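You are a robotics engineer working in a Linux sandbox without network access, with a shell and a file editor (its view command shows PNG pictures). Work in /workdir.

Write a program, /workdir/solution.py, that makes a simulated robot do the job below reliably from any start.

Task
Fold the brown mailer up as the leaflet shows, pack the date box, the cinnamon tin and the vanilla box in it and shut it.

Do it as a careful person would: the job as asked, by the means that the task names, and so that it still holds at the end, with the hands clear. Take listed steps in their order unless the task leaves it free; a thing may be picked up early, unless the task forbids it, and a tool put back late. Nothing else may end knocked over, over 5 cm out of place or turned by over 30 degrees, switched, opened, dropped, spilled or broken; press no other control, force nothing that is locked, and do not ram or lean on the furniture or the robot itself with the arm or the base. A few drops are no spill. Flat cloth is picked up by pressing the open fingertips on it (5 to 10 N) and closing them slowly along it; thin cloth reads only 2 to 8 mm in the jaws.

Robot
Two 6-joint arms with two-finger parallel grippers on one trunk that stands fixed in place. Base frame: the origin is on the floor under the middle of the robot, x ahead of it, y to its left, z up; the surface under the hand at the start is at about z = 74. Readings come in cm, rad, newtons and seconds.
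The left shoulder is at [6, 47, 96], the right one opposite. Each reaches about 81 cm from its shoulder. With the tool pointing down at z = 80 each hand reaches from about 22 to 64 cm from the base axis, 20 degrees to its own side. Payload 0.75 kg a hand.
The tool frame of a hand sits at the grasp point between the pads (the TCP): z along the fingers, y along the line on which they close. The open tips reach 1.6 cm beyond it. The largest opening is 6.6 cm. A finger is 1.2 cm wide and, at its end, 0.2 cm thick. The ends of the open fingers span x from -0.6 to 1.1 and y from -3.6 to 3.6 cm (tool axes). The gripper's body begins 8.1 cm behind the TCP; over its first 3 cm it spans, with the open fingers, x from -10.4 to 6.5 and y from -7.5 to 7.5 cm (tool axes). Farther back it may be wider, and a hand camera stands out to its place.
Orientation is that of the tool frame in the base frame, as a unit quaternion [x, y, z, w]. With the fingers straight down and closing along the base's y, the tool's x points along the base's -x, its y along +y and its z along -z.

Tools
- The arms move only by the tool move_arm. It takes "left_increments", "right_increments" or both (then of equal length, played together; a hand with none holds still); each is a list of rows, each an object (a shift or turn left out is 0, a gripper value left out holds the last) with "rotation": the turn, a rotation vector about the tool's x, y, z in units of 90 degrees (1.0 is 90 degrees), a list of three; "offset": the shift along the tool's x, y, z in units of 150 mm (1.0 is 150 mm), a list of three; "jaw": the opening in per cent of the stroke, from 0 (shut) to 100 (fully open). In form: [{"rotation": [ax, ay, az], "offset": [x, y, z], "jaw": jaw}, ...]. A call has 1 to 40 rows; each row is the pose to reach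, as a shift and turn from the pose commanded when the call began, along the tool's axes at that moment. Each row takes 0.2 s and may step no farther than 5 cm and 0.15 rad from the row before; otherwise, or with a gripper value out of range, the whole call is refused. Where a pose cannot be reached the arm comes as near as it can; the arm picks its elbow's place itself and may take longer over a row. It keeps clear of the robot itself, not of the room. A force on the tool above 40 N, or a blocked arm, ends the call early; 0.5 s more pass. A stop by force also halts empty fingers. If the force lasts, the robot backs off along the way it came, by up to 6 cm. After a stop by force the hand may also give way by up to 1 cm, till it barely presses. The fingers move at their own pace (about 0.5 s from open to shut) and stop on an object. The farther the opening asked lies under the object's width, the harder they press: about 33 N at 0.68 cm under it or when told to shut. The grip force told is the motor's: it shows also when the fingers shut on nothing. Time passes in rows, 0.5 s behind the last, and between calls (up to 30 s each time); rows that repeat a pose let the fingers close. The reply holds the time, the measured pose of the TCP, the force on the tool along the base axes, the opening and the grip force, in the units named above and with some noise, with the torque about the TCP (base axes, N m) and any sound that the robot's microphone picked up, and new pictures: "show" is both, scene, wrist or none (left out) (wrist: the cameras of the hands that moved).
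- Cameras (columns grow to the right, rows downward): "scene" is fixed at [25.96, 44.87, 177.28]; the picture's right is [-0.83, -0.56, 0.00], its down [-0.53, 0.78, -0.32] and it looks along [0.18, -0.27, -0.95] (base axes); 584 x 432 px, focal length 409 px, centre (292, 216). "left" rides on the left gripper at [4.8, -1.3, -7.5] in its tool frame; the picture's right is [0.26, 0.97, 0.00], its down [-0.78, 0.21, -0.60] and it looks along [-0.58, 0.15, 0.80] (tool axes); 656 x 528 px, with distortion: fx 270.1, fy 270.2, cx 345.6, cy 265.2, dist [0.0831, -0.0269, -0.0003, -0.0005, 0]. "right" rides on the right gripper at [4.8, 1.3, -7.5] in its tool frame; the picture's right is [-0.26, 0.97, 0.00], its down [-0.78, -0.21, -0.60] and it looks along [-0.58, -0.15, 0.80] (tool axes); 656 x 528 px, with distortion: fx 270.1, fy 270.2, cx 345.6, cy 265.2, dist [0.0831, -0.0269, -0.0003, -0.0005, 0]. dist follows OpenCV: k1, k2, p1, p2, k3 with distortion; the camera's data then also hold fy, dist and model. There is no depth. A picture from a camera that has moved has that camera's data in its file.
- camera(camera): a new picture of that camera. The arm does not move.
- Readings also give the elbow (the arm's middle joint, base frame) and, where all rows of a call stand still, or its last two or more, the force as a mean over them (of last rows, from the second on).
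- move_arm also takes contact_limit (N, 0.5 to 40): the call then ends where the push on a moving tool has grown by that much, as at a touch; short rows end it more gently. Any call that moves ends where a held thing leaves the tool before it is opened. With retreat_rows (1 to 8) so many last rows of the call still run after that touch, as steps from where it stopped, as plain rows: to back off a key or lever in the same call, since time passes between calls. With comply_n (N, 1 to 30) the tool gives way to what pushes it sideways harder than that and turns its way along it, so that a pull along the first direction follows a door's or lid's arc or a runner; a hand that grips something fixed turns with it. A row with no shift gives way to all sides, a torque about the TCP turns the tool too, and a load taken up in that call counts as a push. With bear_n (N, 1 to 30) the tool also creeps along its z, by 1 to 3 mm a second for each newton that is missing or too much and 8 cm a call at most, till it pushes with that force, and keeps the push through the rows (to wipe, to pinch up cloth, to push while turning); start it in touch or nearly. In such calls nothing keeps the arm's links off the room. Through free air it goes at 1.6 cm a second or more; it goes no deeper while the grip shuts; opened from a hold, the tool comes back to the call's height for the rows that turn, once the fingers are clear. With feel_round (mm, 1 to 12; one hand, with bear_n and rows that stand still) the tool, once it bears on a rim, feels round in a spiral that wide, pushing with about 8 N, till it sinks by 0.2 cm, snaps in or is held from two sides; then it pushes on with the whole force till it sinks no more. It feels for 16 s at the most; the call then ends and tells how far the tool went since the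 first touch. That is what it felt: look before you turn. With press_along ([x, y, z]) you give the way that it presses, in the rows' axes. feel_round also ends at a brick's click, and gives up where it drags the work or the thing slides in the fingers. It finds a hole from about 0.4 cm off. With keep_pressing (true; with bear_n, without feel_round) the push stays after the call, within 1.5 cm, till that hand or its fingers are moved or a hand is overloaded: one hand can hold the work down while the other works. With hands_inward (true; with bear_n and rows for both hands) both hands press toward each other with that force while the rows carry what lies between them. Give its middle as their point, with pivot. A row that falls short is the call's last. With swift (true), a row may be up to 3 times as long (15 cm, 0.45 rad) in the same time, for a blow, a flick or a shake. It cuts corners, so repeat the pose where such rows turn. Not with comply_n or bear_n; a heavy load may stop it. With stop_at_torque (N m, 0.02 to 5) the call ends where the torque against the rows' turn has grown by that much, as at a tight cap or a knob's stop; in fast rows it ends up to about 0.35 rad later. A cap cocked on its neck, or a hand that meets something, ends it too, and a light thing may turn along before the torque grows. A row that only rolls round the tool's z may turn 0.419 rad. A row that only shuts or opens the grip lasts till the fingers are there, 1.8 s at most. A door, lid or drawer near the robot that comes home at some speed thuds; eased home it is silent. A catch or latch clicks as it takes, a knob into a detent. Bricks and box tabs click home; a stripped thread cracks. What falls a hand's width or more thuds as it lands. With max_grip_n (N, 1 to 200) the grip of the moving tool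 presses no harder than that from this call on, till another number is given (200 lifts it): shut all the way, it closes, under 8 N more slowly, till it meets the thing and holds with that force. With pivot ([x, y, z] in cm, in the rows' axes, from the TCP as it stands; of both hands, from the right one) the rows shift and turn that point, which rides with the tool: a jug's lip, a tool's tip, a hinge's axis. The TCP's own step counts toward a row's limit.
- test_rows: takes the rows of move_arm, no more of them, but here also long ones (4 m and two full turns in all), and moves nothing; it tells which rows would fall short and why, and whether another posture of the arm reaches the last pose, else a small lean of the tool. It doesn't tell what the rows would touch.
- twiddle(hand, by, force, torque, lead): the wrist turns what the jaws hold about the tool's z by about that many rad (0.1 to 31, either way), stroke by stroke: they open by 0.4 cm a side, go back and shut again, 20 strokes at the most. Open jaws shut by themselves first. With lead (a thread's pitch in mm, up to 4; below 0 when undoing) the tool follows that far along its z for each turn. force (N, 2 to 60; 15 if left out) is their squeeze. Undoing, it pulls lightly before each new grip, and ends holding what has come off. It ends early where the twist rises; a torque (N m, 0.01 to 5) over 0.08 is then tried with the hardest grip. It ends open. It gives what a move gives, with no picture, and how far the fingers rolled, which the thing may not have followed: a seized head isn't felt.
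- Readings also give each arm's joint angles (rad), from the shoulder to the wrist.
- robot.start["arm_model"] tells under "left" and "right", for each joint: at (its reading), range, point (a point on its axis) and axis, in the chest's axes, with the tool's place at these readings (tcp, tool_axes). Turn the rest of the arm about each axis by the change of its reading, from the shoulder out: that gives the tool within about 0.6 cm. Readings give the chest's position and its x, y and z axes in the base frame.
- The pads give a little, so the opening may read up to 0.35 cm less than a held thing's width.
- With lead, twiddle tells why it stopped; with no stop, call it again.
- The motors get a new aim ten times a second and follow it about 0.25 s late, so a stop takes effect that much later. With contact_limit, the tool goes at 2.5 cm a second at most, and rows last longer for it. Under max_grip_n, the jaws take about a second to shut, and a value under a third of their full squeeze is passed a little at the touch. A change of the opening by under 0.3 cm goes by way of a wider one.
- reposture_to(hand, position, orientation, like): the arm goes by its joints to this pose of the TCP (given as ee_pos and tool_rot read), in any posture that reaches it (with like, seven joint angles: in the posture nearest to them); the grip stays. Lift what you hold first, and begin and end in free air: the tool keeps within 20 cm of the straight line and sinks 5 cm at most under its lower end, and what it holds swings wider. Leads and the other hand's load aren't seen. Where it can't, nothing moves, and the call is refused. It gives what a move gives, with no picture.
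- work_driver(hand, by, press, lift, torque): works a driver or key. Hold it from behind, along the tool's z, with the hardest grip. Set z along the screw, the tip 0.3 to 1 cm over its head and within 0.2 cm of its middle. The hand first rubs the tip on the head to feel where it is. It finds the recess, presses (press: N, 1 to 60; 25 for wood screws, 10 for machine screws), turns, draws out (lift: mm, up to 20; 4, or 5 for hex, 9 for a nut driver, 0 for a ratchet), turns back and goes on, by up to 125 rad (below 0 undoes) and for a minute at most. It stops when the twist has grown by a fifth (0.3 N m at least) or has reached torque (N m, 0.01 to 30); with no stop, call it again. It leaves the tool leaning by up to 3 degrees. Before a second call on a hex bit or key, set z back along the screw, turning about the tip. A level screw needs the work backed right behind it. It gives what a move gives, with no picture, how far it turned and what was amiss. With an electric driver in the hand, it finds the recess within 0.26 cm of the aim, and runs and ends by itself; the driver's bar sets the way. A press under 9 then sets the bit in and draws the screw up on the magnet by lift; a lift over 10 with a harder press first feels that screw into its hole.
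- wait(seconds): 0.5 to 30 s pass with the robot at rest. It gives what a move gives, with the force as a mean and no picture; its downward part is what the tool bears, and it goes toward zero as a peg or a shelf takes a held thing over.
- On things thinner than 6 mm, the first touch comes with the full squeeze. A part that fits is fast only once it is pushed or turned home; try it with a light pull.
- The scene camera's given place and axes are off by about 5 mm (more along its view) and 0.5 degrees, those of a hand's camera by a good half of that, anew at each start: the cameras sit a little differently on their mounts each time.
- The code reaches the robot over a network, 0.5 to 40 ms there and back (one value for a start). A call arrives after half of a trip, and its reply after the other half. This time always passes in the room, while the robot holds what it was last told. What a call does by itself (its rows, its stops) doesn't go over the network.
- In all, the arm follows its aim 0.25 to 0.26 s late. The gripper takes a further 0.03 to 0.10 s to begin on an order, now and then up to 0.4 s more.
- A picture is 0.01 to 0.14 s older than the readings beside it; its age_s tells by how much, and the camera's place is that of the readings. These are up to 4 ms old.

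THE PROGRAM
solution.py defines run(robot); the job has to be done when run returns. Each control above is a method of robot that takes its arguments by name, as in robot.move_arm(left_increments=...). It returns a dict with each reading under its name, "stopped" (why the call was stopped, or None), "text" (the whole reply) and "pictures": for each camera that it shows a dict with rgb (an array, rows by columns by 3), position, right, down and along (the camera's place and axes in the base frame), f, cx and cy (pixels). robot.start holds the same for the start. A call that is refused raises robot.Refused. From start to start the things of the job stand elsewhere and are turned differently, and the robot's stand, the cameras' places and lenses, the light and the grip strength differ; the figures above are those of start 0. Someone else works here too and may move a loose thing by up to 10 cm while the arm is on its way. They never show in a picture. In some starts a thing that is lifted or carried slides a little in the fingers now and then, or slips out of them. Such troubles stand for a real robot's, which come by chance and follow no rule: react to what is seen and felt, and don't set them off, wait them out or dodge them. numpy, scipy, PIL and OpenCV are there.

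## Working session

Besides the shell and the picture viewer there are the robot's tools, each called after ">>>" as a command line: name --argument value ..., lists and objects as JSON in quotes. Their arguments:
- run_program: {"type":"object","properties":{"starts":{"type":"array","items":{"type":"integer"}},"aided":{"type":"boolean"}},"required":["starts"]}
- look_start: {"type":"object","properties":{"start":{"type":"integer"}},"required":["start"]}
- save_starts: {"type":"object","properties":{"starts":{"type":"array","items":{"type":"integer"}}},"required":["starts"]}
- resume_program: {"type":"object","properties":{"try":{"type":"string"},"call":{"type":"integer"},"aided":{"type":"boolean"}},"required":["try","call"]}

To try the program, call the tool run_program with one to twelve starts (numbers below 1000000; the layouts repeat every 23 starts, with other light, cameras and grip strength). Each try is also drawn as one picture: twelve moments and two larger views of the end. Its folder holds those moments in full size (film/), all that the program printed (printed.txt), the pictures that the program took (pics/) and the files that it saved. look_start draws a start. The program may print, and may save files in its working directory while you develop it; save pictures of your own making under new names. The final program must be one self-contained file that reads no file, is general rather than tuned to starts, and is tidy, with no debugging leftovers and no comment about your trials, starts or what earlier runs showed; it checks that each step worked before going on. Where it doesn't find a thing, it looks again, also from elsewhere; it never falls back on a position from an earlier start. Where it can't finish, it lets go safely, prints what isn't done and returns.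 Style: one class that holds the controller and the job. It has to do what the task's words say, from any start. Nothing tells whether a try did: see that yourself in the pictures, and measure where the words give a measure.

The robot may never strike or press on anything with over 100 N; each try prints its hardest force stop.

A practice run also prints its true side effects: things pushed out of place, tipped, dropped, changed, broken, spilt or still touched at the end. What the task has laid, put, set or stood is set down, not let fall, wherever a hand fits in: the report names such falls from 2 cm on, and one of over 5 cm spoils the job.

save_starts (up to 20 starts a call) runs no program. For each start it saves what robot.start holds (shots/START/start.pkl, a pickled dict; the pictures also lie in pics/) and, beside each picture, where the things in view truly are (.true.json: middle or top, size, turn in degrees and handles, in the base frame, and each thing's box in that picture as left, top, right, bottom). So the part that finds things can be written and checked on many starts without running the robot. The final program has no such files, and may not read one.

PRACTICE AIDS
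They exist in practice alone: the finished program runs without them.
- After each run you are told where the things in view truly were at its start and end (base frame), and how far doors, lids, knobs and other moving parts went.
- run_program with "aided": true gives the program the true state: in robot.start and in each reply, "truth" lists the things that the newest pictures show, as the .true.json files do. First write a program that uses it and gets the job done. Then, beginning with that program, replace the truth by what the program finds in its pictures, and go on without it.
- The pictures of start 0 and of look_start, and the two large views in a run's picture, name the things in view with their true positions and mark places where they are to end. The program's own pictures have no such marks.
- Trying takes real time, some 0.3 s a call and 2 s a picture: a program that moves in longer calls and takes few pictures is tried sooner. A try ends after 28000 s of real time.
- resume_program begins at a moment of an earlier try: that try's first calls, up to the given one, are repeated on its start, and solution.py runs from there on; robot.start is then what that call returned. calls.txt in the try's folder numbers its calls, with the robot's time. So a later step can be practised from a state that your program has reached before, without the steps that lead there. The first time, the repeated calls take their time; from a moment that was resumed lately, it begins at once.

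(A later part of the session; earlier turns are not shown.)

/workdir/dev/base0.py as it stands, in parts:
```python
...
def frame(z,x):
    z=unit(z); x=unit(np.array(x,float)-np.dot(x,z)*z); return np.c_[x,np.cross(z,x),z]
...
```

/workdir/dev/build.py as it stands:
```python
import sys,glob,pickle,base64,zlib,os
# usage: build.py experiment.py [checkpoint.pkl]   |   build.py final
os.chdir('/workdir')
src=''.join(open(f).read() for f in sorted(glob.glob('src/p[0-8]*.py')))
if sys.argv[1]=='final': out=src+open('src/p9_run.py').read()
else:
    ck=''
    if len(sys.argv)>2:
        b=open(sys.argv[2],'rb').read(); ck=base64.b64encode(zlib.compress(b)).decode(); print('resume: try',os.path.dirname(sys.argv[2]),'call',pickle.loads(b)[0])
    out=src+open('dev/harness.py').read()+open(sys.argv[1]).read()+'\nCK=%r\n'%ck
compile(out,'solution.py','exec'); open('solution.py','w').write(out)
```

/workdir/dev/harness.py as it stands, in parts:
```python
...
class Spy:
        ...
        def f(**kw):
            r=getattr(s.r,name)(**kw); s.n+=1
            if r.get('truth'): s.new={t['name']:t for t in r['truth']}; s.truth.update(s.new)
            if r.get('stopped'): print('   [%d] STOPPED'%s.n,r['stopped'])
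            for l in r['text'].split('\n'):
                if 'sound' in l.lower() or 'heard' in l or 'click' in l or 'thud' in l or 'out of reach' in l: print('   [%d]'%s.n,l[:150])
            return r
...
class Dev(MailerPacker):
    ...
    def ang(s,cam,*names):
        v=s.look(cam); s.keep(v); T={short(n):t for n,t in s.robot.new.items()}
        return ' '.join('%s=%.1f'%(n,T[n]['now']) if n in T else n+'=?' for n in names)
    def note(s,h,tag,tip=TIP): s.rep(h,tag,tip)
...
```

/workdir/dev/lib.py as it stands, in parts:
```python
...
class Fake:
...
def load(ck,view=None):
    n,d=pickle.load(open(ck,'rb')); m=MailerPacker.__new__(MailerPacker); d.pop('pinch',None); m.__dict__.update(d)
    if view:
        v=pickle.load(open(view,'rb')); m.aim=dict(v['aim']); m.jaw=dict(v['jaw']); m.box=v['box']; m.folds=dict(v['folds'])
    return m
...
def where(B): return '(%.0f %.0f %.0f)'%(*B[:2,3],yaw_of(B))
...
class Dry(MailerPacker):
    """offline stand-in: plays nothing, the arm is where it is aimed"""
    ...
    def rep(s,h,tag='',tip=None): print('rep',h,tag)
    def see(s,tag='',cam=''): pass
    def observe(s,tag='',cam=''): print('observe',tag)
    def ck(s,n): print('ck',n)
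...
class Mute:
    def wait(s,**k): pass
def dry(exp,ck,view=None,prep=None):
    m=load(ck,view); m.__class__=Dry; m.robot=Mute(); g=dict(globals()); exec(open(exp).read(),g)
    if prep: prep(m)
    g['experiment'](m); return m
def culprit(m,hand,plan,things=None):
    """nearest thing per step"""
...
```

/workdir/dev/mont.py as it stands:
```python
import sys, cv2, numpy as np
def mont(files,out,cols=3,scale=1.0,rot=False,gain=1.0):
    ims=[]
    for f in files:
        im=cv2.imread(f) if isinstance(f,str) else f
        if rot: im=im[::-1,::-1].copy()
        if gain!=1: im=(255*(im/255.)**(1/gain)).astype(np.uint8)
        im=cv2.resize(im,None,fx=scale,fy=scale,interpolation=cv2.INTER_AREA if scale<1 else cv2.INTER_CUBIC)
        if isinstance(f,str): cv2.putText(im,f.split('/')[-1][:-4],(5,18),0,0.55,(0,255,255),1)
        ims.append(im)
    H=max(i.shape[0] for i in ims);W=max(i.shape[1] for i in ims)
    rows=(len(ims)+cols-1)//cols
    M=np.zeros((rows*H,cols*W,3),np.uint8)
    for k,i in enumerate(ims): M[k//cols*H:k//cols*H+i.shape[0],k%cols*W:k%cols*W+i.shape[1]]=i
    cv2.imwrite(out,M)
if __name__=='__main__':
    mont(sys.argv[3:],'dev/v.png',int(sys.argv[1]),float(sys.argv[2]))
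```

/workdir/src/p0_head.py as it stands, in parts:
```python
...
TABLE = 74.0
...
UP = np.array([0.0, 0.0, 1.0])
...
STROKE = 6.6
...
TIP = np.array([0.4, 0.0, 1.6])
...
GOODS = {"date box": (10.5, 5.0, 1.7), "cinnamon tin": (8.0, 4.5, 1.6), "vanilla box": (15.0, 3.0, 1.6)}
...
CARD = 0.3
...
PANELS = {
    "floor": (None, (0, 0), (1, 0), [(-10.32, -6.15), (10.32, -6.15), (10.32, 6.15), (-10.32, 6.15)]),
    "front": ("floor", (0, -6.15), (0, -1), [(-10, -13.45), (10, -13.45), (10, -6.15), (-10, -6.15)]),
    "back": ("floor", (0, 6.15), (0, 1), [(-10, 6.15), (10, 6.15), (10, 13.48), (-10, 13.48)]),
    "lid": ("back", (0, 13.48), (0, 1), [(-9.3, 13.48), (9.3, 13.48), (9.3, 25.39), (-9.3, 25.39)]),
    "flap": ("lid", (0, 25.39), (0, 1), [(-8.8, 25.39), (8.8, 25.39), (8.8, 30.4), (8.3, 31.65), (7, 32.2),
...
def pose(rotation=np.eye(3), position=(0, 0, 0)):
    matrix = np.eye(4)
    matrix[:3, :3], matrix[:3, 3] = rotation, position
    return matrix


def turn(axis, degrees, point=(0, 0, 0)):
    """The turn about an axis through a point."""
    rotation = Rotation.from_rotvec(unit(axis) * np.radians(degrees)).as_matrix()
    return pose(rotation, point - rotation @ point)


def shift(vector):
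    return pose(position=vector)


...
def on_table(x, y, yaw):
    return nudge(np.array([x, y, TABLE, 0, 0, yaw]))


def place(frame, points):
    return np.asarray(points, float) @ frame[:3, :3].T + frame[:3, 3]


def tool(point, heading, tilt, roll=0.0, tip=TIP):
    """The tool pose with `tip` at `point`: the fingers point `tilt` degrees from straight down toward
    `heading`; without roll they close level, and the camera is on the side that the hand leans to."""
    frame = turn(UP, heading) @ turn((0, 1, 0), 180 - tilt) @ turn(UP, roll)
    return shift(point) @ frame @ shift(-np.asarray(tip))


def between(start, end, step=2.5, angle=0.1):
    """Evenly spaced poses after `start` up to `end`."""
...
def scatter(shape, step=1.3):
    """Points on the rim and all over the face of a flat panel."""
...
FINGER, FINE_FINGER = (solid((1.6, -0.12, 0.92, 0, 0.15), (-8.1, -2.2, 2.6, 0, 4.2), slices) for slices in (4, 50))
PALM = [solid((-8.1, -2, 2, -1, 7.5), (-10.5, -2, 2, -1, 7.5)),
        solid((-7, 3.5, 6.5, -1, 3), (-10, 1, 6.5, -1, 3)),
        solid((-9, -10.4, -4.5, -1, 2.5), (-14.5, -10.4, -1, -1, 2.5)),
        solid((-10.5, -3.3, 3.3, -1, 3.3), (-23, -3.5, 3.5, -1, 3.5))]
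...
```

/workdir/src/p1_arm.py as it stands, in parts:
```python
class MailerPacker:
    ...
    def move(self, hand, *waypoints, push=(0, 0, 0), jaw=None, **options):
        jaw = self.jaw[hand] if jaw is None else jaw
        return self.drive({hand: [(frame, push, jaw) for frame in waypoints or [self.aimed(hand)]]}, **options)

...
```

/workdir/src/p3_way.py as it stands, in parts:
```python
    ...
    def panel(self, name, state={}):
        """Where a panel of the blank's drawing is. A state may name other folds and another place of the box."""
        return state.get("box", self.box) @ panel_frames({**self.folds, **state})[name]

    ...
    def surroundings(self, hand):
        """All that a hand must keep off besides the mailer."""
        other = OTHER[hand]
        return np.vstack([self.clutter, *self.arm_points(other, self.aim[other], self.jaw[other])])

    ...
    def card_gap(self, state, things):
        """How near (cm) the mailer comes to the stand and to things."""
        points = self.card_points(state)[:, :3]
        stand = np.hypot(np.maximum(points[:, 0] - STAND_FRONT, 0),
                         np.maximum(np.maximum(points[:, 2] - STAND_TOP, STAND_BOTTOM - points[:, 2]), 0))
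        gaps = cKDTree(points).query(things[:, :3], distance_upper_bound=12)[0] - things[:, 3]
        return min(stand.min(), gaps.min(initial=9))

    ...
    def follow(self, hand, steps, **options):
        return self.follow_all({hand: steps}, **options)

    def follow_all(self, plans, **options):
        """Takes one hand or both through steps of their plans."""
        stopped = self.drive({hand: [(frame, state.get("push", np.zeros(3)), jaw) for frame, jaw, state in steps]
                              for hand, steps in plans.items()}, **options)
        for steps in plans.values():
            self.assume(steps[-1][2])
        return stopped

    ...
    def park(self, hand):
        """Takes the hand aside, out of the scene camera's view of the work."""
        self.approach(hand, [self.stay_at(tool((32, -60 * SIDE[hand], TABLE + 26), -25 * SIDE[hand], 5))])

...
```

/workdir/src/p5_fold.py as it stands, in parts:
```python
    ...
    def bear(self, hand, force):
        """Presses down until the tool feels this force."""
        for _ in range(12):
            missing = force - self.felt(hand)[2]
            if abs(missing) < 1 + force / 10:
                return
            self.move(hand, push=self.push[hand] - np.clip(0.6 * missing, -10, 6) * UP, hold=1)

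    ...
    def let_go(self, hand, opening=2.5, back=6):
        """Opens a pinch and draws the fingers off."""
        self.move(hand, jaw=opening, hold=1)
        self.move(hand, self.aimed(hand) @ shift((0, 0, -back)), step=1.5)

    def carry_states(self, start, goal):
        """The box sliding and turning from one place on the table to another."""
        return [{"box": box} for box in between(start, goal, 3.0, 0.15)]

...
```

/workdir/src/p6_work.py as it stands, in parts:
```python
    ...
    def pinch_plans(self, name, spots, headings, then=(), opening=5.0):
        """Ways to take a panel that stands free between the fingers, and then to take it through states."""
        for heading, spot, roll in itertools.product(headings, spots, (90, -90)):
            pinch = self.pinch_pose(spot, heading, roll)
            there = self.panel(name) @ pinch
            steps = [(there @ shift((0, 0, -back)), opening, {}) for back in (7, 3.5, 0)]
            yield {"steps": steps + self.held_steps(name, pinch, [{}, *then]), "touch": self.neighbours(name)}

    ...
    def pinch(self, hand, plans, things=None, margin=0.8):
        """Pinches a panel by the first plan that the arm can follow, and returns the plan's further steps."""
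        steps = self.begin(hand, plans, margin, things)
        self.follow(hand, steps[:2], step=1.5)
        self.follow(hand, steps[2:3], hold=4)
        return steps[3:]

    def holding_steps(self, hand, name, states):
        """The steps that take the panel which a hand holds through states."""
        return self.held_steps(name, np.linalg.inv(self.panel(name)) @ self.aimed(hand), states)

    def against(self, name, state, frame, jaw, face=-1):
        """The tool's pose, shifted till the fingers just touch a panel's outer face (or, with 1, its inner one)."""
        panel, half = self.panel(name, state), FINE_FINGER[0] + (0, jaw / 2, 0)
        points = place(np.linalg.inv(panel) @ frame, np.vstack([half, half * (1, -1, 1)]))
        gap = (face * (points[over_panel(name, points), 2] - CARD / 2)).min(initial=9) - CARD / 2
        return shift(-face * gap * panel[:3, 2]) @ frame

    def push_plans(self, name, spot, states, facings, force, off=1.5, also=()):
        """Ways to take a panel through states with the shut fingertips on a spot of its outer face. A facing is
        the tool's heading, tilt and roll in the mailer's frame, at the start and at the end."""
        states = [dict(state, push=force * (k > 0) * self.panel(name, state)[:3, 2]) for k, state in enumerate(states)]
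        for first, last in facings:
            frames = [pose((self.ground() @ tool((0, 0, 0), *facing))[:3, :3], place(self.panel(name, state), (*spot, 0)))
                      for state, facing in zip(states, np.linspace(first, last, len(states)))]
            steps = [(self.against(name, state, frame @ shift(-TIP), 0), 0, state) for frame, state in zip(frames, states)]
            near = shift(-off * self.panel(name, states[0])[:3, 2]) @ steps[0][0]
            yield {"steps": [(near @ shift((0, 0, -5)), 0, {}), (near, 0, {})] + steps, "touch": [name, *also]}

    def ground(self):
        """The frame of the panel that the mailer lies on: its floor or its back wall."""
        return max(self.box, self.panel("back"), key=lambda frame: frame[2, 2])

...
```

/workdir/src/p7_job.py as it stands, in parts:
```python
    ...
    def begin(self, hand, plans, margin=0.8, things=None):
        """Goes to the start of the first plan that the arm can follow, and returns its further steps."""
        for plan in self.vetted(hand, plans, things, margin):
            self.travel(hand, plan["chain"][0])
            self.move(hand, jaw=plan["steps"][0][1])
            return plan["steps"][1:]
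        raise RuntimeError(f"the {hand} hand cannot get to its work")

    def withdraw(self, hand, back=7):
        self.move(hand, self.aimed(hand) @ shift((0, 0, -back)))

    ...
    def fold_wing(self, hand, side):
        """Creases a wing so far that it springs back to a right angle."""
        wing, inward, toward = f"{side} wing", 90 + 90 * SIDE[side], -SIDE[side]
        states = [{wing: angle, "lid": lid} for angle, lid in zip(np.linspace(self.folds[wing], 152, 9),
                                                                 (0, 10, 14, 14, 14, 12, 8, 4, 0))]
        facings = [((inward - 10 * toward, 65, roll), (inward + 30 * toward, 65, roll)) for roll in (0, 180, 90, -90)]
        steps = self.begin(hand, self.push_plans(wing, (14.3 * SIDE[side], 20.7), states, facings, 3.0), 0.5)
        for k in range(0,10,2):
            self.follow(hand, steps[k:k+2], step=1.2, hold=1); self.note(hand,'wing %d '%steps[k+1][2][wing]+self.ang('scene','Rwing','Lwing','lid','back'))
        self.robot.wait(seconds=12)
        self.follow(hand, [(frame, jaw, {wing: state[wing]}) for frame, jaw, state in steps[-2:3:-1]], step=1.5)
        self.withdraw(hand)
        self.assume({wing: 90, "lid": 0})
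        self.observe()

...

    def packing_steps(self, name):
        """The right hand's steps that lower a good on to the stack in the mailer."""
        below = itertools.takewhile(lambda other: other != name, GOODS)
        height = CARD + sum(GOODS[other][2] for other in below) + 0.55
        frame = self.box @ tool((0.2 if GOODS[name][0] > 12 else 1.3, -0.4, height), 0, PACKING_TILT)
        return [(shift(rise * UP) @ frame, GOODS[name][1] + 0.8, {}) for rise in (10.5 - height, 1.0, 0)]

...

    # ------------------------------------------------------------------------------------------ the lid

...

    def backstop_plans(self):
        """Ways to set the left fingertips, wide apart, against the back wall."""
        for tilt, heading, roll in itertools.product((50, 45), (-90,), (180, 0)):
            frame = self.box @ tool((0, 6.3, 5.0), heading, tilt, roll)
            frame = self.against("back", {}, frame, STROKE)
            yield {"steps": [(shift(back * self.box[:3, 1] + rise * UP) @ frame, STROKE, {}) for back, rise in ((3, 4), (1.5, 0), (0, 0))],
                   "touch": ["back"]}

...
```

```bash
cd /workdir; python3 - <<'E'
s=open('src/p6_work.py').read()
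old=s[s.index('    def push_plans'):s.index('    def ground')]
new='''    def push_plans(self, name, spots, states, facings, force, off=1.5, also=(), jaw=0):
        """Ways to take a panel through states with the fingertips on its outer face, on one spot or on one for each
        state. A facing is the tool's heading, tilt and roll in the mailer's frame, at the start and at the end."""
        states = [dict(state, push=force * (k > 0) * self.panel(name, state)[:3, 2]) for k, state in enumerate(states)]
        spots = np.broadcast_to(spots, (len(states), 2))
        for first, last in facings:
            frames = [pose((self.ground() @ tool((0, 0, 0), *facing))[:3, :3], place(self.panel(name, state), (*spot, 0)))
                      for state, spot, facing in zip(states, spots, np.linspace(first, last, len(states)))]
            steps = [(self.against(name, state, frame @ shift(-TIP), jaw), jaw, state) for frame, state in zip(frames, states)]
            near = shift(-off * self.panel(name, states[0])[:3, 2]) @ steps[0][0]
            yield {"steps": [(near @ shift((0, 0, -5)), jaw, {}), (near, jaw, {})] + steps, "touch": [name, *also]}

'''
open('src/p6_work.py','w').write(s.replace(old,new))
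s=open('src/p7_job.py').read()
s=s[:s.index('    def backstop_plans')]+'''    def lid_plans(self):
        """Ways to push the lid shut. The fingertips slide down it at first, which keeps the mailer from slipping."""
        angles = (self.folds["lid"], 8, 16, 24, 32, 40, 48, 54, 60, 66, 74, 82, 90)
        states = [{"lid": angle, "flap": np.interp(angle, (47, 48, 60, 90), (self.folds["flap"], 110, 110, 90))} for angle in angles]
        spots = [(0, np.interp(angle, (0, 48), (24.3, 21.5))) for angle in angles]
        facings = [((heading, 75, roll), (heading, 20, roll)) for heading in (-90, -80, -100) for roll in (180, 0)]
        return self.push_plans("lid", spots, states, facings, 4.0, also=["flap"], jaw=5)

    def tuck_plans(self):
        """Ways to bend the flap in with a fingertip and to guide it down behind the front wall."""
        states = [{"flap": angle} for angle in np.linspace(self.folds["flap"], 110, 6)]
        states += [{"lid": lid, "flap": flap} for lid, flap in ((54, 112), (60, 111), (66, 108))]
        spots = [(0, 30.2)] * 6 + [(0, 29.9), (0, 29.5), (0, 29.0)]
        facings = [((first, 50, roll), (last, 65, roll)) for first, last in ((70, 75), (50, 55), (35, 45)) for roll in (0, 180, 90, -90)]
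        return self.push_plans("flap", spots, states, facings, 2.0)
'''
open('src/p7_job.py','w').write(s)
E
cat > dev/e27.py <<'E'
def experiment(m):
    A=lambda:m.ang('scene','lid','flap','back','front','Lwing','Rwing')
    S=m.begin('left',m.lid_plans(),0.3); m.follow('left',S[:2],step=1.0,hold=1)
    S=[(p,j,{k:v for k,v in s.items() if k!='flap'}) for p,j,s in S]
    m.follow('left',S[2:5],step=0.8,hold=1); m.rep('left','24 '+A())
    m.follow('left',S[5:8],step=0.8,hold=1); m.rep('left','48 '+A()); m.observe('48'); m.ck('half')
    T=m.begin('right',m.tuck_plans(),0.1); m.follow('right',T[:2],step=1.0,hold=1)
    m.follow('right',T[2:5],step=0.8,hold=1); m.rep('right','90 '+A())
    m.follow('right',T[5:7],step=0.8,hold=1); m.rep('right','110 '+A()); m.see(); m.ck('bent')
    for k in range(3):
        m.follow_all({'left':S[8+k:9+k],'right':T[7+k:8+k]},step=0.6,hold=1); m.rep('right','%d '%S[8+k][2]['lid']+A())
    m.see('','right'); m.withdraw('right'); m.see('out'); m.ck('tucked')
    for k in range(11,14): m.follow('left',S[k:k+1],step=0.6,hold=1); m.rep('left','%d '%S[k][2]['lid']+A())
    m.bear('left',12); m.rep('left','pressed '+A()); m.ck('shut'); m.robot.wait(seconds=20); m.see()
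    m.move('left'); m.withdraw('left'); m.see('let go'); m.park('right'); m.park('left'); m.observe('end'); m.robot.wait(seconds=20); m.see(); m.ck('end')
E
cd dev; python3 -c "
from lib import *
Dry.bear=lambda *a:0
dry('e27.py','../runs/050_start1/ck_free.pkl')" | tail -4; cd ..; python3 dev/build.py dev/e27.py runs/050_start1/ck_free.pkl
```

```text
rep left pressed 
ck shut
observe end
ck end
resume: try runs/050_start1 call 448
```

>>> resume_program --try "runs/050_start1" --call 448 --aided true

```text
start 1: the program ran to its end; ended at 766 s after 51 calls; force stops 0; side effects: none; picture: runs/051_start1/film.png
truly, at the start (base frame, cm): brown mailer middle [34.6, 19.7, 74.1], turned -80.0 degrees; date box middle [52.7, -15.7, 76.4], turned 149.0 degrees; brown mailer inside top [35.0, 19.8, 74.3], turned -80.0 degrees; cinnamon tin middle [48.8, -23.3, 76.4], turned 153.0 degrees; vanilla box middle [45.2, -30.1, 76.4], turned 156.0 degrees; brown mailer right inner wall middle [38.5, -1.8, 74.1], turned to 0.0 degrees (shut 90.0, open 0.0); brown mailer right wall top middle [37.8, 2.0, 74.1], turned to 0.0 degrees (shut 90.0, open 0.0); brown mailer right outer wall middle [37.1, 6.0, 74.1], turned to -0.0 degrees (shut 90.0, open 0.0); brown mailer front wall middle [25.0, 18.0, 74.1], turned to 0.0 degrees (shut 90.0, open 0.0); brown mailer right front ear middle [27.4, 5.4, 74.1], turned to -0.0 degrees (shut 90.0, open 0.0); goods board middle [49.0, -22.8, 74.8], turned 152.0 degrees; brown mailer back wall middle [44.2, 21.5, 74.1], turned to -0.0 degrees (shut 90.0, open 0.0); brown mailer right back ear middle [46.4, 8.9, 74.1], turned to 0.0 degrees (shut 90.0, open 0.0); brown mailer left front ear middle [22.8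, 30.5, 74.1], turned to -0.0 degrees (shut 90.0, open 0.0); brown mailer left outer wall middle [32.1, 33.5, 74.1], turned to 0.0 degrees (shut 90.0, open 0.0); brown mailer left back ear middle [41.8, 34.0, 74.1], turned to 0.0 degrees (shut 90.0, open 0.0)
truly, at the end (base frame, cm): red napkin middle [65.3, 66.2, 77.5]
truly, parts that move: brown mailer right inner wall turns from 90 (shut) to 0 (open) degrees: 0 at the start, 0 to 98.7 on the way, 98.5 at the end; brown mailer right wall top turns from 90 (shut) to 0 (open) degrees: 0 at the start, 0 to 80.8 on the way, 80.8 at the end; brown mailer right outer wall turns from 90 (shut) to 0 (open) degrees: -0 at the start, -0 to 89.7 on the way, 89.7 at the end; brown mailer front wall turns from 90 (shut) to 0 (open) degrees: 0 at the start, 0 to 84.1 on the way, 83.7 at the end; brown mailer right front ear turns from 90 (shut) to 0 (open) degrees: -0 at the start, -0 to -0 on the way, -0 at the end; brown mailer back wall turns from 90 (shut) to 0 (open) degrees: -0 at the start, -0 to 91.1 on the way, 91 at the end; brown mailer right back ear turns from 90 (shut) to 0 (open) degrees: 0 at the start, 0 to 0 on the way, 0 at the end; brown mailer left front ear turns from 90 (shut) to 0 (open) degrees: -0 at the start, -0 to -0 on the way, -0 at the end
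[-0.06 -0.1   0.18] F [-0.79  3.49  1.2 ] w 4.96
   [456] 48 lid=4.0 flap=60.5 back=91.1 front=84.0 Lwing=? Rwing=? l tip [-0.02  0.61 13.01] err [-0.02  0.09 -0.07] F [-1.09  2.54  0.9 ] w 4.96
   [457] 48 back=91 front=84 lid=4 Rinner=99 Rtop=81 flap=60 | box off [-0.1 -5.4  0. ] [-0. -0.  0.]
== ck half call 457 t=690
   [463] 90 lid=5.8 flap=90.0 back=91.0 front=84.0 Lwing=? Rwing=? r tip [ 0.    0.11 19.48] err [ 0.   -0.    0.03] F [-0.14 -0.61  3.4 ] w 0.0
   [465] 110 lid=5.3 flap=110.7 back=91.0 front=84.0 Lwing=89.8 Rwing=? r tip [-0.07  0.61 17.88] err [-0.07  0.21  0.15] F [-0.05 -1.41  4.29] w 0.0
   [466]  back=91 front=84 Lwing=90 Ltop=79 lid=5 Rinner=98 Rtop=81 flap=111 | box off [-0.  -0.1  0. ] [ 0. -0.  0.]
== ck bent call 466 t=700
   [468] 54 lid=19.5 flap=66.7 back=91.1 front=? Lwing=? Rwing=? r tip [-0.43 -4.36  9.88] err [-0.43  0.72 -0.08] F [-0.17  0.61  1.  ] w 0.0
   [470] 60 lid=26.4 flap=66.5 back=91.1 front=? Lwing=? Rwing=? r tip [-0.46 -4.54  9.23] err [-0.46  0.79  0.02] F [0.78 0.53 1.  ] w 0.0
   [472] 66 lid=35.4 flap=66.5 back=91.1 front=? Lwing=? Rwing=? r tip [-0.39 -4.89  8.5 ] err [-0.39  0.73 -0.05] F [ 0.54 -0.02  0.2 ] w 0.0
   [473]  back=91 front=84 Linner=100 Lwing=90 Ltop=79 lid=36 Rinner=98 Rwing=99 Router=90 Rtop=81 flap=66 | box off [0.1 0.7 0. ] [ 0. -0. -1.]
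   [475] out back=91 front=84 Linner=100 Lwing=90 Ltop=79 lid=36 Rinner=98 Rwing=99 Router=90 Rtop=81 flap=66 | box off [ 0.1  0.7 -0. ] [ 0.  0. -1.]
== ck tucked call 475 t=708
   [477] 74 lid=47.8 flap=66.4 back=91.1 front=83.9 Lwing=89.8 Rwing=99.4 l tip [ 0.13  3.9  10.32] err [ 0.04 -0.14  0.28] F [-1.01  2.92  5.61] w 4.96
   [479] 82 lid=59.6 flap=66.4 back=91.1 front=83.9 Lwing=89.8 Rwing=96.8 l tip [0.16 3.37 9.56] err [ 0.08 -0.4   0.58] F [-0.92  4.38  9.62] w 4.98
   [481] 90 lid=60.5 flap=66.4 back=91.1 front=83.9 Lwing=89.8 Rwing=96.1 l tip [0.24 2.93 9.48] err [ 0.16 -0.71  1.58] F [-1.63  9.21 20.75] w 5.03
   [485] pressed lid=63.5 flap=66.3 back=91.1 front=83.9 Lwing=89.8 Rwing=88.7 l tip [0.22 2.68 9.36] err [ 0.14 -0.96  1.46] F [-0.92  3.62 10.32] w 4.97
== ck shut call 485 t=714
   [487]  back=91 front=84 Linner=100 Lwing=90 Ltop=79 lid=65 Rinner=98 Rwing=89 Router=90 Rtop=81 flap=66 | box off [ 0.3  0.1 -0. ] [-0.  0. -0.]
   [490] let go back=91 front=84 Linner=100 Lwing=90 Ltop=79 lid=39 Rinner=98 Rwing=89 Router=90 Rtop=81 flap=66 | box off [ 0.3  0.1 -0. ] [ 0.  0. -0.]
   [497] end  
   [499]   
== ck end call 499 t=745
```

View /workdir/runs/051_start1/film.png

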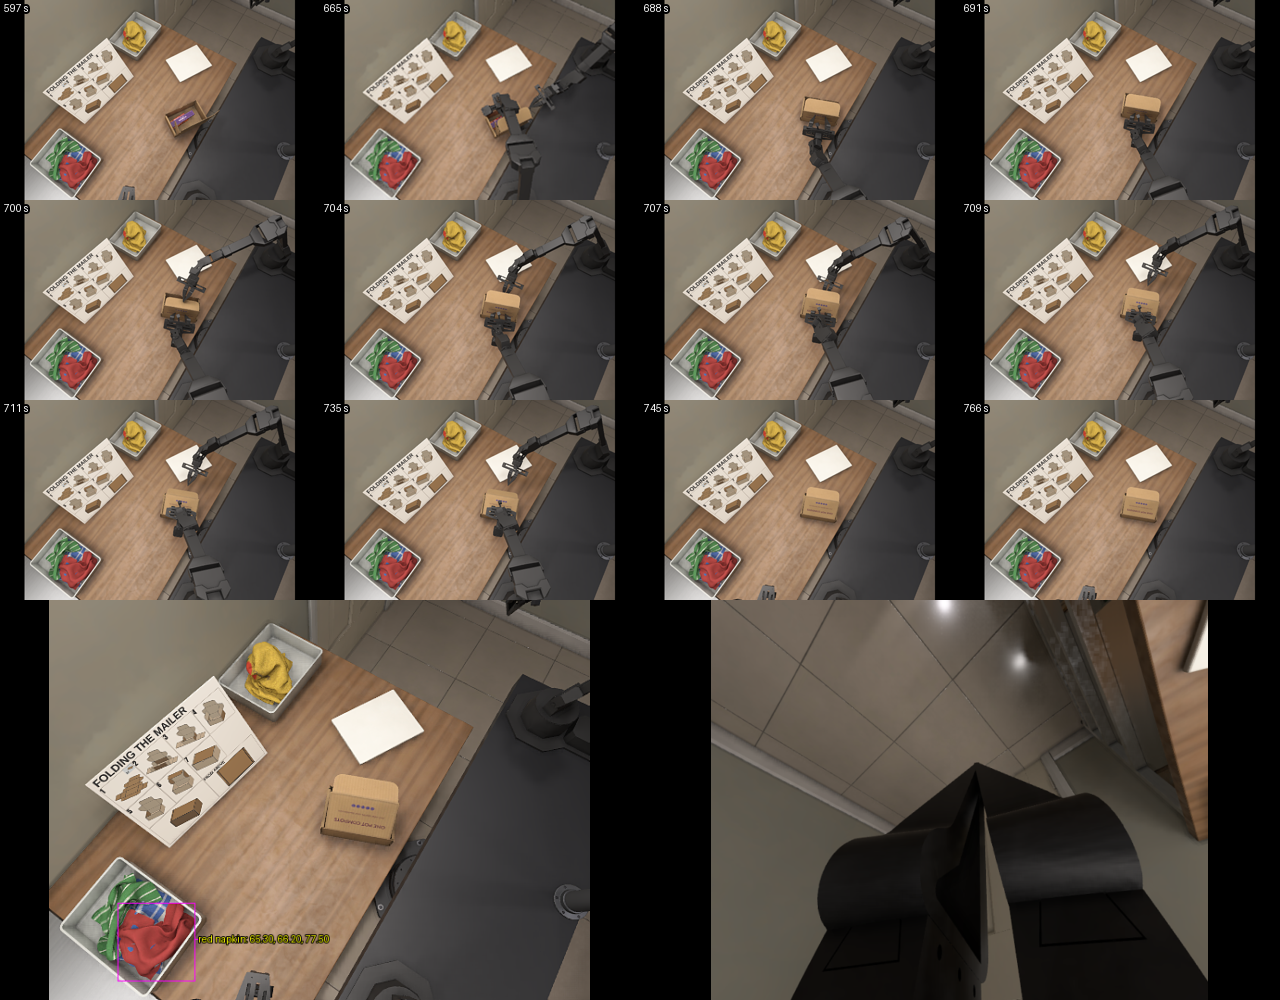

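```bash
cd /workdir
cd dev; cat > t11.py <<'E'
from lib import *
m=load('../runs/049_start1/ck_station.pkl'); m.__class__=Dry; m.robot=Mute(); m.folds['front']=85; m.folds['right wing']=90; m.folds['left wing']=5
m.box=np.eye(4)
P=np.vstack([place(m.panel(n),scatter(PANELS[n][3],0.35)) for n in ('front','back','lid','left inner','left top','right inner','right wing','left wing')])
P=P[P[:,2]>3]
def gap(frame,jaw):
    L=(P-frame[:3,3])@frame[:3,:3]; L[:,1]=np.abs(L[:,1])
    g=[(pl[:,:3]@L.T+pl[:,3:]).max(0).min() for _,pl in PALM]; L[:,1]-=jaw/2; pl=FINGER[1]
    return min(min(g),(pl[:,:3]@L.T+pl[:,3:]).max(0).min())-0.15
for w,z in ((5.4,0.9),(5.4,1.4),(5.4,2.2),(4.9,2.6)):
  for roll in (0,180):
    o=[]
    for hd in (0,15,30,45):
      for tilt in (15,28):
        b=max((gap(tool((u,v,z),hd,tilt,roll),w),u,v) for u in (0,1,2,3,4) for v in np.arange(-1.5,3.1,0.3))
        o.append('h%d t%d %.1f(%d,%.1f)'%(hd,tilt,*b))
    print(w,z,roll,' | '.join(o))
E
python3 t11.py
```

```text
5.4 0.9 0 h0 t15 -0.4(1,-1.2) | h0 t28 -0.7(4,-1.2) | h15 t15 -0.5(1,-0.6) | h15 t28 -0.6(4,0.0) | h30 t15 -0.3(0,0.0) | h30 t28 -0.4(1,1.2) | h45 t15 -0.4(0,-0.6) | h45 t28 -0.6(2,2.1)
5.4 0.9 180 h0 t15 -0.4(4,-1.2) | h0 t28 -0.7(1,-0.9) | h15 t15 -0.4(0,-0.6) | h15 t28 -0.6(0,0.3) | h30 t15 -0.2(1,0.3) | h30 t28 -0.9(4,2.4) | h45 t15 0.2(2,0.9) | h45 t28 -0.9(3,0.6)
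5.4 1.4 0 h0 t15 -0.4(1,-1.2) | h0 t28 -0.5(4,-1.2) | h15 t15 -0.4(1,-0.9) | h15 t28 -0.5(4,0.0) | h30 t15 -0.1(1,-0.3) | h30 t28 -0.2(2,0.9) | h45 t15 -0.3(1,-0.9) | h45 t28 -0.5(2,1.8)
5.4 1.4 180 h0 t15 -0.4(4,-1.2) | h0 t28 -0.6(0,-1.2) | h15 t15 -0.3(3,-0.6) | h15 t28 -0.5(0,0.0) | h30 t15 -0.0(4,0.0) | h30 t28 -0.7(0,0.6) | h45 t15 0.4(0,0.6) | h45 t28 -0.6(2,0.6)
5.4 2.2 0 h0 t15 -0.1(1,-1.5) | h0 t28 -0.4(4,-1.2) | h15 t15 -0.3(0,-0.9) | h15 t28 -0.3(3,-0.3) | h30 t15 -0.0(0,-0.6) | h30 t28 -0.1(4,0.6) | h45 t15 -0.2(0,-0.9) | h45 t28 -0.4(3,0.0)
5.4 2.2 180 h0 t15 -0.1(4,-1.5) | h0 t28 -0.4(2,-1.2) | h15 t15 -0.2(4,-0.9) | h15 t28 -0.3(1,-0.3) | h30 t15 0.1(0,-0.3) | h30 t28 -0.0(0,0.9) | h45 t15 0.6(0,0.3) | h45 t28 -0.1(0,0.9)
4.9 2.6 0 h0 t15 -0.1(1,-1.5) | h0 t28 -0.1(4,-1.5) | h15 t15 -0.1(0,-1.2) | h15 t28 -0.1(3,-0.6) | h30 t15 0.1(1,-0.9) | h30 t28 -0.0(2,0.6) | h45 t15 0.0(0,-1.2) | h45 t28 -0.1(4,0.9)
4.9 2.6 180 h0 t15 -0.1(4,-1.5) | h0 t28 -0.1(1,-1.5) | h15 t15 -0.0(4,-1.2) | h15 t28 -0.1(0,-0.3) | h30 t15 0.2(4,-0.6) | h30 t28 0.2(0,0.6) | h45 t15 0.7(3,0.0) | h45 t28 0.2(0,1.2)
```

```bash
cd /workdir/dev; cat > t11.py <<'E'
from lib import *
m=load('../runs/049_start1/ck_station.pkl'); m.__class__=Dry; m.robot=Mute(); m.folds['front']=86; m.folds['right wing']=95; m.folds['left wing']=95
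m.box=np.eye(4)
P=np.vstack([place(m.panel(n),scatter(PANELS[n][3],0.35)) for n in ('front','back','lid','flap','left inner','left top','right inner','right wing','left wing')])
P=P[P[:,2]>3]
def gap(frame,jaw):
    L=(P-frame[:3,3])@frame[:3,:3]; L[:,1]=np.abs(L[:,1])
    g=[(pl[:,:3]@L.T+pl[:,3:]).max(0).min() for _,pl in PALM]; L[:,1]-=jaw/2; pl=FINGER[1]
    return min(min(g),(pl[:,:3]@L.T+pl[:,3:]).max(0).min())-0.15
for w,z in ((5.8,0.9),(5.3,2.6)):
  for roll in (0,180):
    for tilt in (15,20,25,30,35):
        print(w,z,roll,tilt,' '.join('%.1f'%min(gap(tool((0,v,zz),90,tilt,roll),w) for zz in (z,z+2,z+4,z+7)) for v in (-1,0,1,2,3)))
for tilt in (10,15,20,25):
    print('vanilla',tilt,' '.join('%.1f'%min(gap(tool((0,v,zz),90,tilt,90),3.8) for zz in (4.6,6,8,10)) for v in (-1,-0.5,0,0.5,1,2)))
E
python3 t11.py; python3 -c "
import json,glob
t=json.load(open(glob.glob('/workdir/shots/1/pics/*scene.true.json')[0]))
for k,v in t.items():
    if k!='things': print(k,v)
for x in t['things']:
    if 'goal' in str(x) or 'inside' in x['name'] or 'date' in x['name']: print(x)"
```

```text
5.8 0.9 0 15 -0.7 -1.5 -1.9 -1.9 -1.9
5.8 0.9 0 20 0.3 -0.5 -1.3 -1.9 -1.9
5.8 0.9 0 25 0.3 -0.3 -0.7 -1.1 -1.8
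5.8 0.9 0 30 -0.5 0.1 -0.9 -1.5 -1.2
5.8 0.9 0 35 -1.3 -0.5 -0.4 -1.4 -1.6
5.8 0.9 180 15 0.9 0.9 0.9 0.2 -0.6
5.8 0.9 180 20 0.7 0.9 0.9 0.8 0.1
5.8 0.9 180 25 -0.1 0.7 0.9 0.9 0.4
5.8 0.9 180 30 -0.8 -0.1 0.6 0.7 -0.0
5.8 0.9 180 35 -1.4 -0.8 -0.1 0.5 0.3
5.3 2.6 0 15 -0.6 -1.5 -1.9 -1.9 -1.9
5.3 2.6 0 20 0.3 -0.5 -1.3 -1.9 -1.9
5.3 2.6 0 25 1.2 0.4 -0.3 -1.1 -1.8
5.3 2.6 0 30 0.6 0.9 0.4 -0.1 -0.8
5.3 2.6 0 35 -0.1 0.7 0.1 -0.5 -1.0
5.3 2.6 180 15 1.1 1.0 1.0 0.2 -0.6
5.3 2.6 180 20 1.6 1.0 1.0 0.9 0.1
5.3 2.6 180 25 0.9 1.5 1.0 1.0 0.7
5.3 2.6 180 30 0.3 1.0 1.4 1.0 1.0
5.3 2.6 180 35 -0.3 0.3 1.0 1.2 1.0
vanilla 10 -0.2 -0.6 -1.0 -1.4 -1.6 -1.8
vanilla 15 0.7 0.2 -0.2 -0.6 -1.0 -1.7
vanilla 20 0.2 0.6 0.6 0.2 -0.2 -1.0
vanilla 25 -0.3 0.0 0.3 0.7 0.5 -0.2
time_s 0.0
{'name': 'date box', 'centre': [52.7, -15.7, 76.4], 'size': [10.5, 5.0, 1.7], 'yaw': 149.0, 'tilt': 0, 'foot_top_z': [75.6, 77.3], 'box': [318, 127, 349, 163]}
{'name': 'brown mailer inside', 'top': [35.0, 19.8, 74.3], 'size': [16.2, 9.6], 'yaw': -80.0}
```

```bash
cd /workdir/dev; python3 -c "
from lib import *
for i in range(23):
    t=Fake(i).truth; o=''
    for n in GOODS:
        if n in t:
            c=np.array(t[n]['centre']); d=c[:2]-(6,-47); b=np.degrees(np.arctan2(d[1],d[0])); o+=' %s (%.0f,%.0f) r%.0f rel%.0f'%(n[:3],*c[:2],np.hypot(*d),(t[n]['yaw']-b+90)%180-90)
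    b=t.get('goods board'); print(i,o, b and (b['centre'][:2],b['yaw']), [n for n in t if 'brown' not in n and n not in GOODS and 'board' not in n])
"
```

```text
0  dat (37,-5) r52 rel-40 cin (39,-13) r48 rel-28 van (42,-20) r45 rel-16 ([39.1, -12.2], -162.0) []
1  dat (53,-16) r56 rel-65 cin (49,-23) r49 rel-56 van (45,-30) r43 rel-47 ([49.0, -22.8], 152.0) []
2  dat (42,-26) r41 rel64 cin (50,-25) r49 rel72 van (58,-24) r57 rel77 ([49.9, -25.4], -82.0) []
3  dat (44,-34) r40 rel-22 cin (44,-25) r44 rel-30 van (44,-18) r48 rel-35 ([44.2, -25.7], 0.0) []
4  dat (40,-32) r37 rel-85 cin (48,-28) r46 rel-83 van (54,-24) r53 rel-81 None []
5  dat (60,-12) r64 rel48 cin (51,-12) r57 rel46 van (43,-11) r52 rel43 None []
6  dat (47,-16) r52 rel54 cin (38,-16) r45 rel53 van (31,-17) r39 rel49 ([38.9, -16.4], 95.0) []
7  dat (43,-5) r56 rel-65 cin (41,-14) r48 rel-57 van (39,-21) r42 rel-48 ([41.0, -13.1], 167.0) []
8  dat (42,-25) r43 rel21 cin (50,-30) r47 rel34 van (56,-34) r52 rel45 ([49.1, -29.5], -124.0) []
9  dat (35,-21) r39 rel-45 cin (35,-13) r45 rel-50 van (35,-5) r51 rel-52 ([35.1, -13.4], 0.0) []
10  dat (48,-24) r48 rel27 cin (41,-20) r44 rel21 van (34,-16) r42 rel14 ([41.3, -20.0], 58.0) []
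11  dat (36,-14) r44 rel13 cin (44,-18) r47 rel26 van (51,-22) r51 rel37 ([43.4, -18.1], -117.0) []
12  dat (48,-20) r50 rel34 cin (40,-17) r45 rel28 van (32,-14) r42 rel23 ([40.2, -17.2], 70.0) []
13  dat (46,-39) r41 rel61 cin (38,-37) r34 rel58 van (30,-35) r27 rel53 ([38.5, -36.9], 76.0) []
14  dat (45,-16) r50 rel-48 cin (44,-25) r44 rel-37 van (43,-33) r40 rel-25 ([44.3, -24.4], 173.0) []
15  dat (35,-25) r37 rel-38 cin (35,-17) r42 rel-45 van (35,-9) r48 rel-49 ([35.2, -17.3], 1.0) []
16  dat (35,-20) r40 rel-90 cin (40,-13) r48 rel-86 van (46,-8) r56 rel-84 None []
17  dat (47,-31) r44 rel-6 cin (44,-23) r45 rel-14 van (42,-16) r48 rel-20 ([44.3, -23.4], 18.0) []
18  dat (47,-12) r54 rel-42 cin (47,-21) r49 rel-31 van (48,-29) r45 rel-20 ([47.4, -20.5], -179.0) []
19  dat (45,-7) r56 rel-54 cin (44,-16) r49 rel-45 van (43,-23) r44 rel-34 ([44.0, -15.0], 175.0) []
20  dat (36,-10) r48 rel-53 cin (36,-18) r41 rel-42 van (36,-26) r37 rel-30 ([36.0, -17.9], -178.0) []
21  dat (42,-9) r52 rel-76 cin (38,-17) r44 rel-69 van (35,-24) r37 rel-62 ([38.7, -16.4], 153.0) []
22  dat (45,-28) r43 rel-82 cin (51,-22) r52 rel-80 van (57,-17) r59 rel-78 ([51.0, -22.6], -51.0) []
```

```bash
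cd /workdir; python3 - <<'E'
s=open('src/p7_job.py').read()
a=s.index('    def packing_steps'); b=s.index('    # ------------------------------------------------------------------------------------------ the lid')
s=s[:a]+'''    def berths(self, name):
        """Where a good's foot may be set down in the mailer. The hand fits in only with its fingers closing along
        the mailer, so the wide goods lie across; the long one lies along on top, and is leaned to get it there."""
        below = itertools.takewhile(lambda other: other != name, GOODS)
        height = CARD + sum(GOODS[other][2] for other in below)
        if GOODS[name][0] < 11:
            return [self.box @ shift((0, 0.3, height)) @ turn(UP, 90)]
        lean = turn((1, 0, 0), 20, (0, -GOODS[name][1] / 2, 0))
        return [self.box @ shift((0, 0, height)) @ lean @ turn(UP, yaw) for yaw in (0, 180)]

    def packing_plans(self, name, spot):
        """Ways to take a good from where it lies and to set it down in the mailer."""
        length, width, _ = GOODS[name]
        grips = ((25, 0.9), (25, 0), (30, 0.9), (20, 0)) if length < 11 else ((0, 0), (12, 0), (24, 0))
        for swerve, (tilt, ahead), flip, berth in itertools.product((0, 12, -12, 24, -24), grips, (0, 180), self.berths(name)):
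            grip = tool((ahead, 0, 0.55), 0, tilt, 180)
            taking, setting = spot @ turn(UP, flip + swerve) @ grip, berth @ grip
            over = shift((TABLE + 10 - berth[2, 3]) * UP) @ setting
            steps = [(shift(rise * UP) @ taking, min(width + 2.4, STROKE), {}) for rise in (8.5, 2.5, 0)]
            way = [shift(8.5 * UP) @ taking, *between(shift(8.5 * UP) @ taking, shift(-7 * self.box[:3, 1]) @ over, 8, 0.4),
                   over, shift(UP) @ setting, setting]
            yield {"steps": steps + [(frame, width + 0.6, {}) for frame in way]}

    def pack(self, name, spot):
        """Takes a good from where it lies and sets it down in the mailer."""
        steps = self.begin("right", self.packing_plans(name, spot), 0.1, self.surroundings("right")[len(self.clutter):])
        held = [(frame, 0, {}) for frame, *_ in steps[2:]]
        self.follow("right", steps[:1])
        self.follow("right", steps[1:2], step=0.8, hold=1)
        self.move("right", jaw=0, hold=4)
        self.note("right", "gripped")
        self.follow("right", held[:-2], step=1.8, hold=1)
        self.follow("right", held[-2:-1], step=1.2, hold=1)
        self.follow("right", held[-1:], step=0.4, hold=1)
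        self.note("right", "down")
        self.move("right", jaw=steps[-1][1], hold=2)
        self.follow("right", steps[-2:-5:-1], step=1.5)

    # ------------------------------------------------------------------------------------------ the lid

    def stop_plans(self):
        """Ways to set the right fingertips, wide apart, before the front wall."""
        facings = [((heading, tilt, roll),) * 2 for heading in (90,) for tilt in (50, 58, 42) for roll in (0, 180)]
        return self.push_plans("front", (0, -11), [{"front": 87}], facings, 0, jaw=STROKE)

    def lid_plans(self):
        """Ways to push the lid shut."""
        angles = (self.folds["lid"], 8, 16, 24, 32, 41, 50, 55, 60, 66, 74, 82, 90)
        states = [{"lid": angle} for angle in angles]
        facings = [((heading, 70, roll), (heading, 20, roll)) for heading in (-90, -80, -100) for roll in (180, 0)]
        return self.push_plans("lid", (0, 22), states, facings, 5.0, also=["flap"], jaw=5)

    def tuck_plans(self):
        """Ways to bend the flap in with a fingertip and to guide it down behind the front wall."""
        states = [{"flap": angle} for angle in np.linspace(self.folds["flap"], 110, 9)]
        states += [{"lid": lid, "flap": flap} for lid, flap in ((55, 112), (60, 111), (66, 108))]
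        spots = [(0, 30.0)] * 9 + [(0, 29.8), (0, 29.4), (0, 28.9)]
        facings = [((heading, 12, roll), (heading, 68, roll)) for heading in (80, 65, 50) for roll in (0, 180, 90, -90)]
        return self.push_plans("flap", spots, states, facings, 2.0)
'''
s=s.replace("""        for k in range(0,10,2):
            self.follow(hand, steps[k:k+2], step=1.2, hold=1); self.note(hand,'wing %d '%steps[k+1][2][wing]+self.ang('scene','Rwing','Lwing','lid','back'))
""","""        self.follow(hand, steps, step=1.2, hold=1)
""")
open('src/p7_job.py','w').write(s)
E
cat > dev/e28.py <<'E'
def experiment(m):
    A=lambda:m.ang('scene','lid','flap','back','front','Lwing','Rwing')
    m.move('right'); m.let_go('right',4,7); m.park('right'); m.observe('free')
    m.pinch('left',m.pinch_plans('front',[(0,-11),(3,-11)],(90,110,70),m.carry_states(m.box,on_table(32,11.5,np.radians(-5))))); m.move('left',push=-12*UP,hold=1); m.observe('held')
    m.fold_wing('right','left'); m.park('right'); m.ck('wing2')
    m.follow('left',m.holding_steps('left','front',m.carry_states(m.box,on_table(32,11.5,np.radians(-5)))),step=1.5,hold=1)
    m.let_go('left',4,7); m.park('left'); m.observe('station'); m.ck('station')
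    for name in GOODS:
        t=m.robot.truth[name]; spot=m.fix@shift((0,0,t['foot_top_z'][0]-TABLE))@on_table(*t['centre'][:2],np.radians(t['yaw']))
        m.pack(name,spot); m.park('right'); m.observe(name); t=m.robot.truth[name]; print(name,place(np.linalg.inv(m.box)@m.fix,t['centre']),t['yaw'],t['tilt'])
    m.ck('packed')
    T=m.begin('right',m.stop_plans(),0.3); m.follow('right',T,step=1.0,hold=1); m.rep('right','stop')
    S=m.begin('left',m.lid_plans(),0.3); m.follow('left',S[:2],step=1.0,hold=1)
    m.follow('left',S[2:5],step=0.8,hold=1); m.rep('left','24 '+A())
    m.follow('left',S[5:8],step=0.8,hold=1); m.rep('left','50 '+A()); m.withdraw('right'); m.observe('50'); m.ck('half')
    T=m.begin('right',m.tuck_plans(),0.1); m.follow('right',T[:2],step=1.0,hold=1)
    m.follow('right',T[2:6],step=0.8,hold=1); m.rep('right','55 '+A())
    m.follow('right',T[6:10],step=0.8,hold=1); m.rep('right','110 '+A()); m.see(); m.ck('bent')
    for k in range(3):
        m.follow_all({'left':S[8+k:9+k],'right':T[10+k:11+k]},step=0.6,hold=1); m.rep('right','%d '%S[8+k][2]['lid']+A())
    m.see('','right'); m.withdraw('right'); m.see('out'); m.ck('tucked')
    for k in range(11,14): m.follow('left',S[k:k+1],step=0.6,hold=1); m.rep('left','%d '%S[k][2]['lid']+A())
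    m.bear('left',12); m.rep('left','pressed '+A()); m.ck('shut'); m.robot.wait(seconds=20); m.see()
    m.move('left'); m.withdraw('left'); m.see('let go'); m.see('','right'); m.robot.wait(seconds=20); m.see('','right'); m.ck('end')
E
cd dev; cat >> lib.py <<'E'
def truth_of(v): return pickle.load(open(v,'rb'))['truth']
E
python3 -c "
from lib import *
Dry.bear=lambda *a:0; Mute.truth=truth_of('../runs/049_start1/v348.pkl')
dry('e28.py','../runs/049_start1/ck_wing1.pkl')" | tail -4; cd ..; python3 dev/build.py dev/e28.py runs/049_start1/ck_wing1.pkl
```

```text
observe free
resume: try runs/049_start1 call 348Traceback (most recent call last):
  File "<string>", line 4, in <module>
    dry('e28.py','../runs/049_start1/ck_wing1.pkl')
    ~~~^^^^^^^^^^^^^^^^^^^^^^^^^^^^^^^^^^^^^^^^^^^^
  File "/workdir/dev/lib.py", line 63, in dry
    g['experiment'](m); return m
    ~~~~~~~~~~~~~~~^^^
  File "<string>", line 4, in experiment
  File "src", line 893, in pinch
  File "src", line 1005, in begin
RuntimeError: the left hand cannot get to its work
```

```bash
cd /workdir/dev; cat > t10.py <<'E'
from lib import *
m=load('../runs/049_start1/ck_wing1.pkl'); m.__class__=Dry; m.robot=Mute(); m.park('right'); print(where(m.box))
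C=m.carry_states(m.box,on_table(32,11.5,np.radians(-5)))
print([round(m.card_gap(s,m.clutter),1) for s in C])
for p in list(m.pinch_plans('front',[(0,-11)],(90,110),C)): print(culprit(m,'left',p))
E
python3 t10.py
```

```text
(34 18 63)
[np.float64(4.5), np.float64(3.2), np.float64(2.2), np.float64(1.5), np.float64(1.2), np.float64(1.1), np.float64(1.2), np.float64(1.5)]
lee 0.50 flap 4.3 | Rwing 3.8 | flap 3.3 | flap 3.3 | flap 3.0 | flap 2.8 | flap 2.7 | flap 2.6 | flap 2.6 | flap 2.7 | flap 2.9 | flap 3.2
lee 0.51 Rwing 4.2 | Rwing 3.2 | Rwing 3.1 | Rwing 3.1 | flap 3.0 | flap 2.8 | flap 2.7 | flap 2.6 | flap 2.6 | flap 2.8 | flap 3.0 | Rwing 3.1
lee 0.32 Rwing 1.6 | Rwing 0.8 | Rwing 1.1 | Rwing 1.1 | Rwing 1.1 | Rwing 1.1 | Rwing 1.1 | Rwing 1.1 | flap 1.0 | flap 0.9 | flap 1.0 | Rwing 1.1
lee 0.34 Rwing 1.9 | Rwing 1.3 | Rwing 1.8 | Rwing 1.8 | Rwing 1.8 | Rwing 1.8 | flap 1.7 | flap 1.4 | flap 1.2 | flap 1.1 | flap 1.2 | flap 1.5
```

```bash
cd /workdir; sed -i 's/on_table(32,11.5/on_table(33,11/g' dev/e28.py; cd dev; python3 -c "
from lib import *
Dry.bear=lambda *a:0; Mute.truth=truth_of('../runs/049_start1/v348.pkl')
dry('e28.py','../runs/049_start1/ck_wing1.pkl')" | tail -4; cd ..; python3 dev/build.py dev/e28.py runs/049_start1/ck_wing1.pkl
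```

```text
rep left 90 
rep left pressed 
ck shut
ck end
resume: try runs/049_start1 call 348
```

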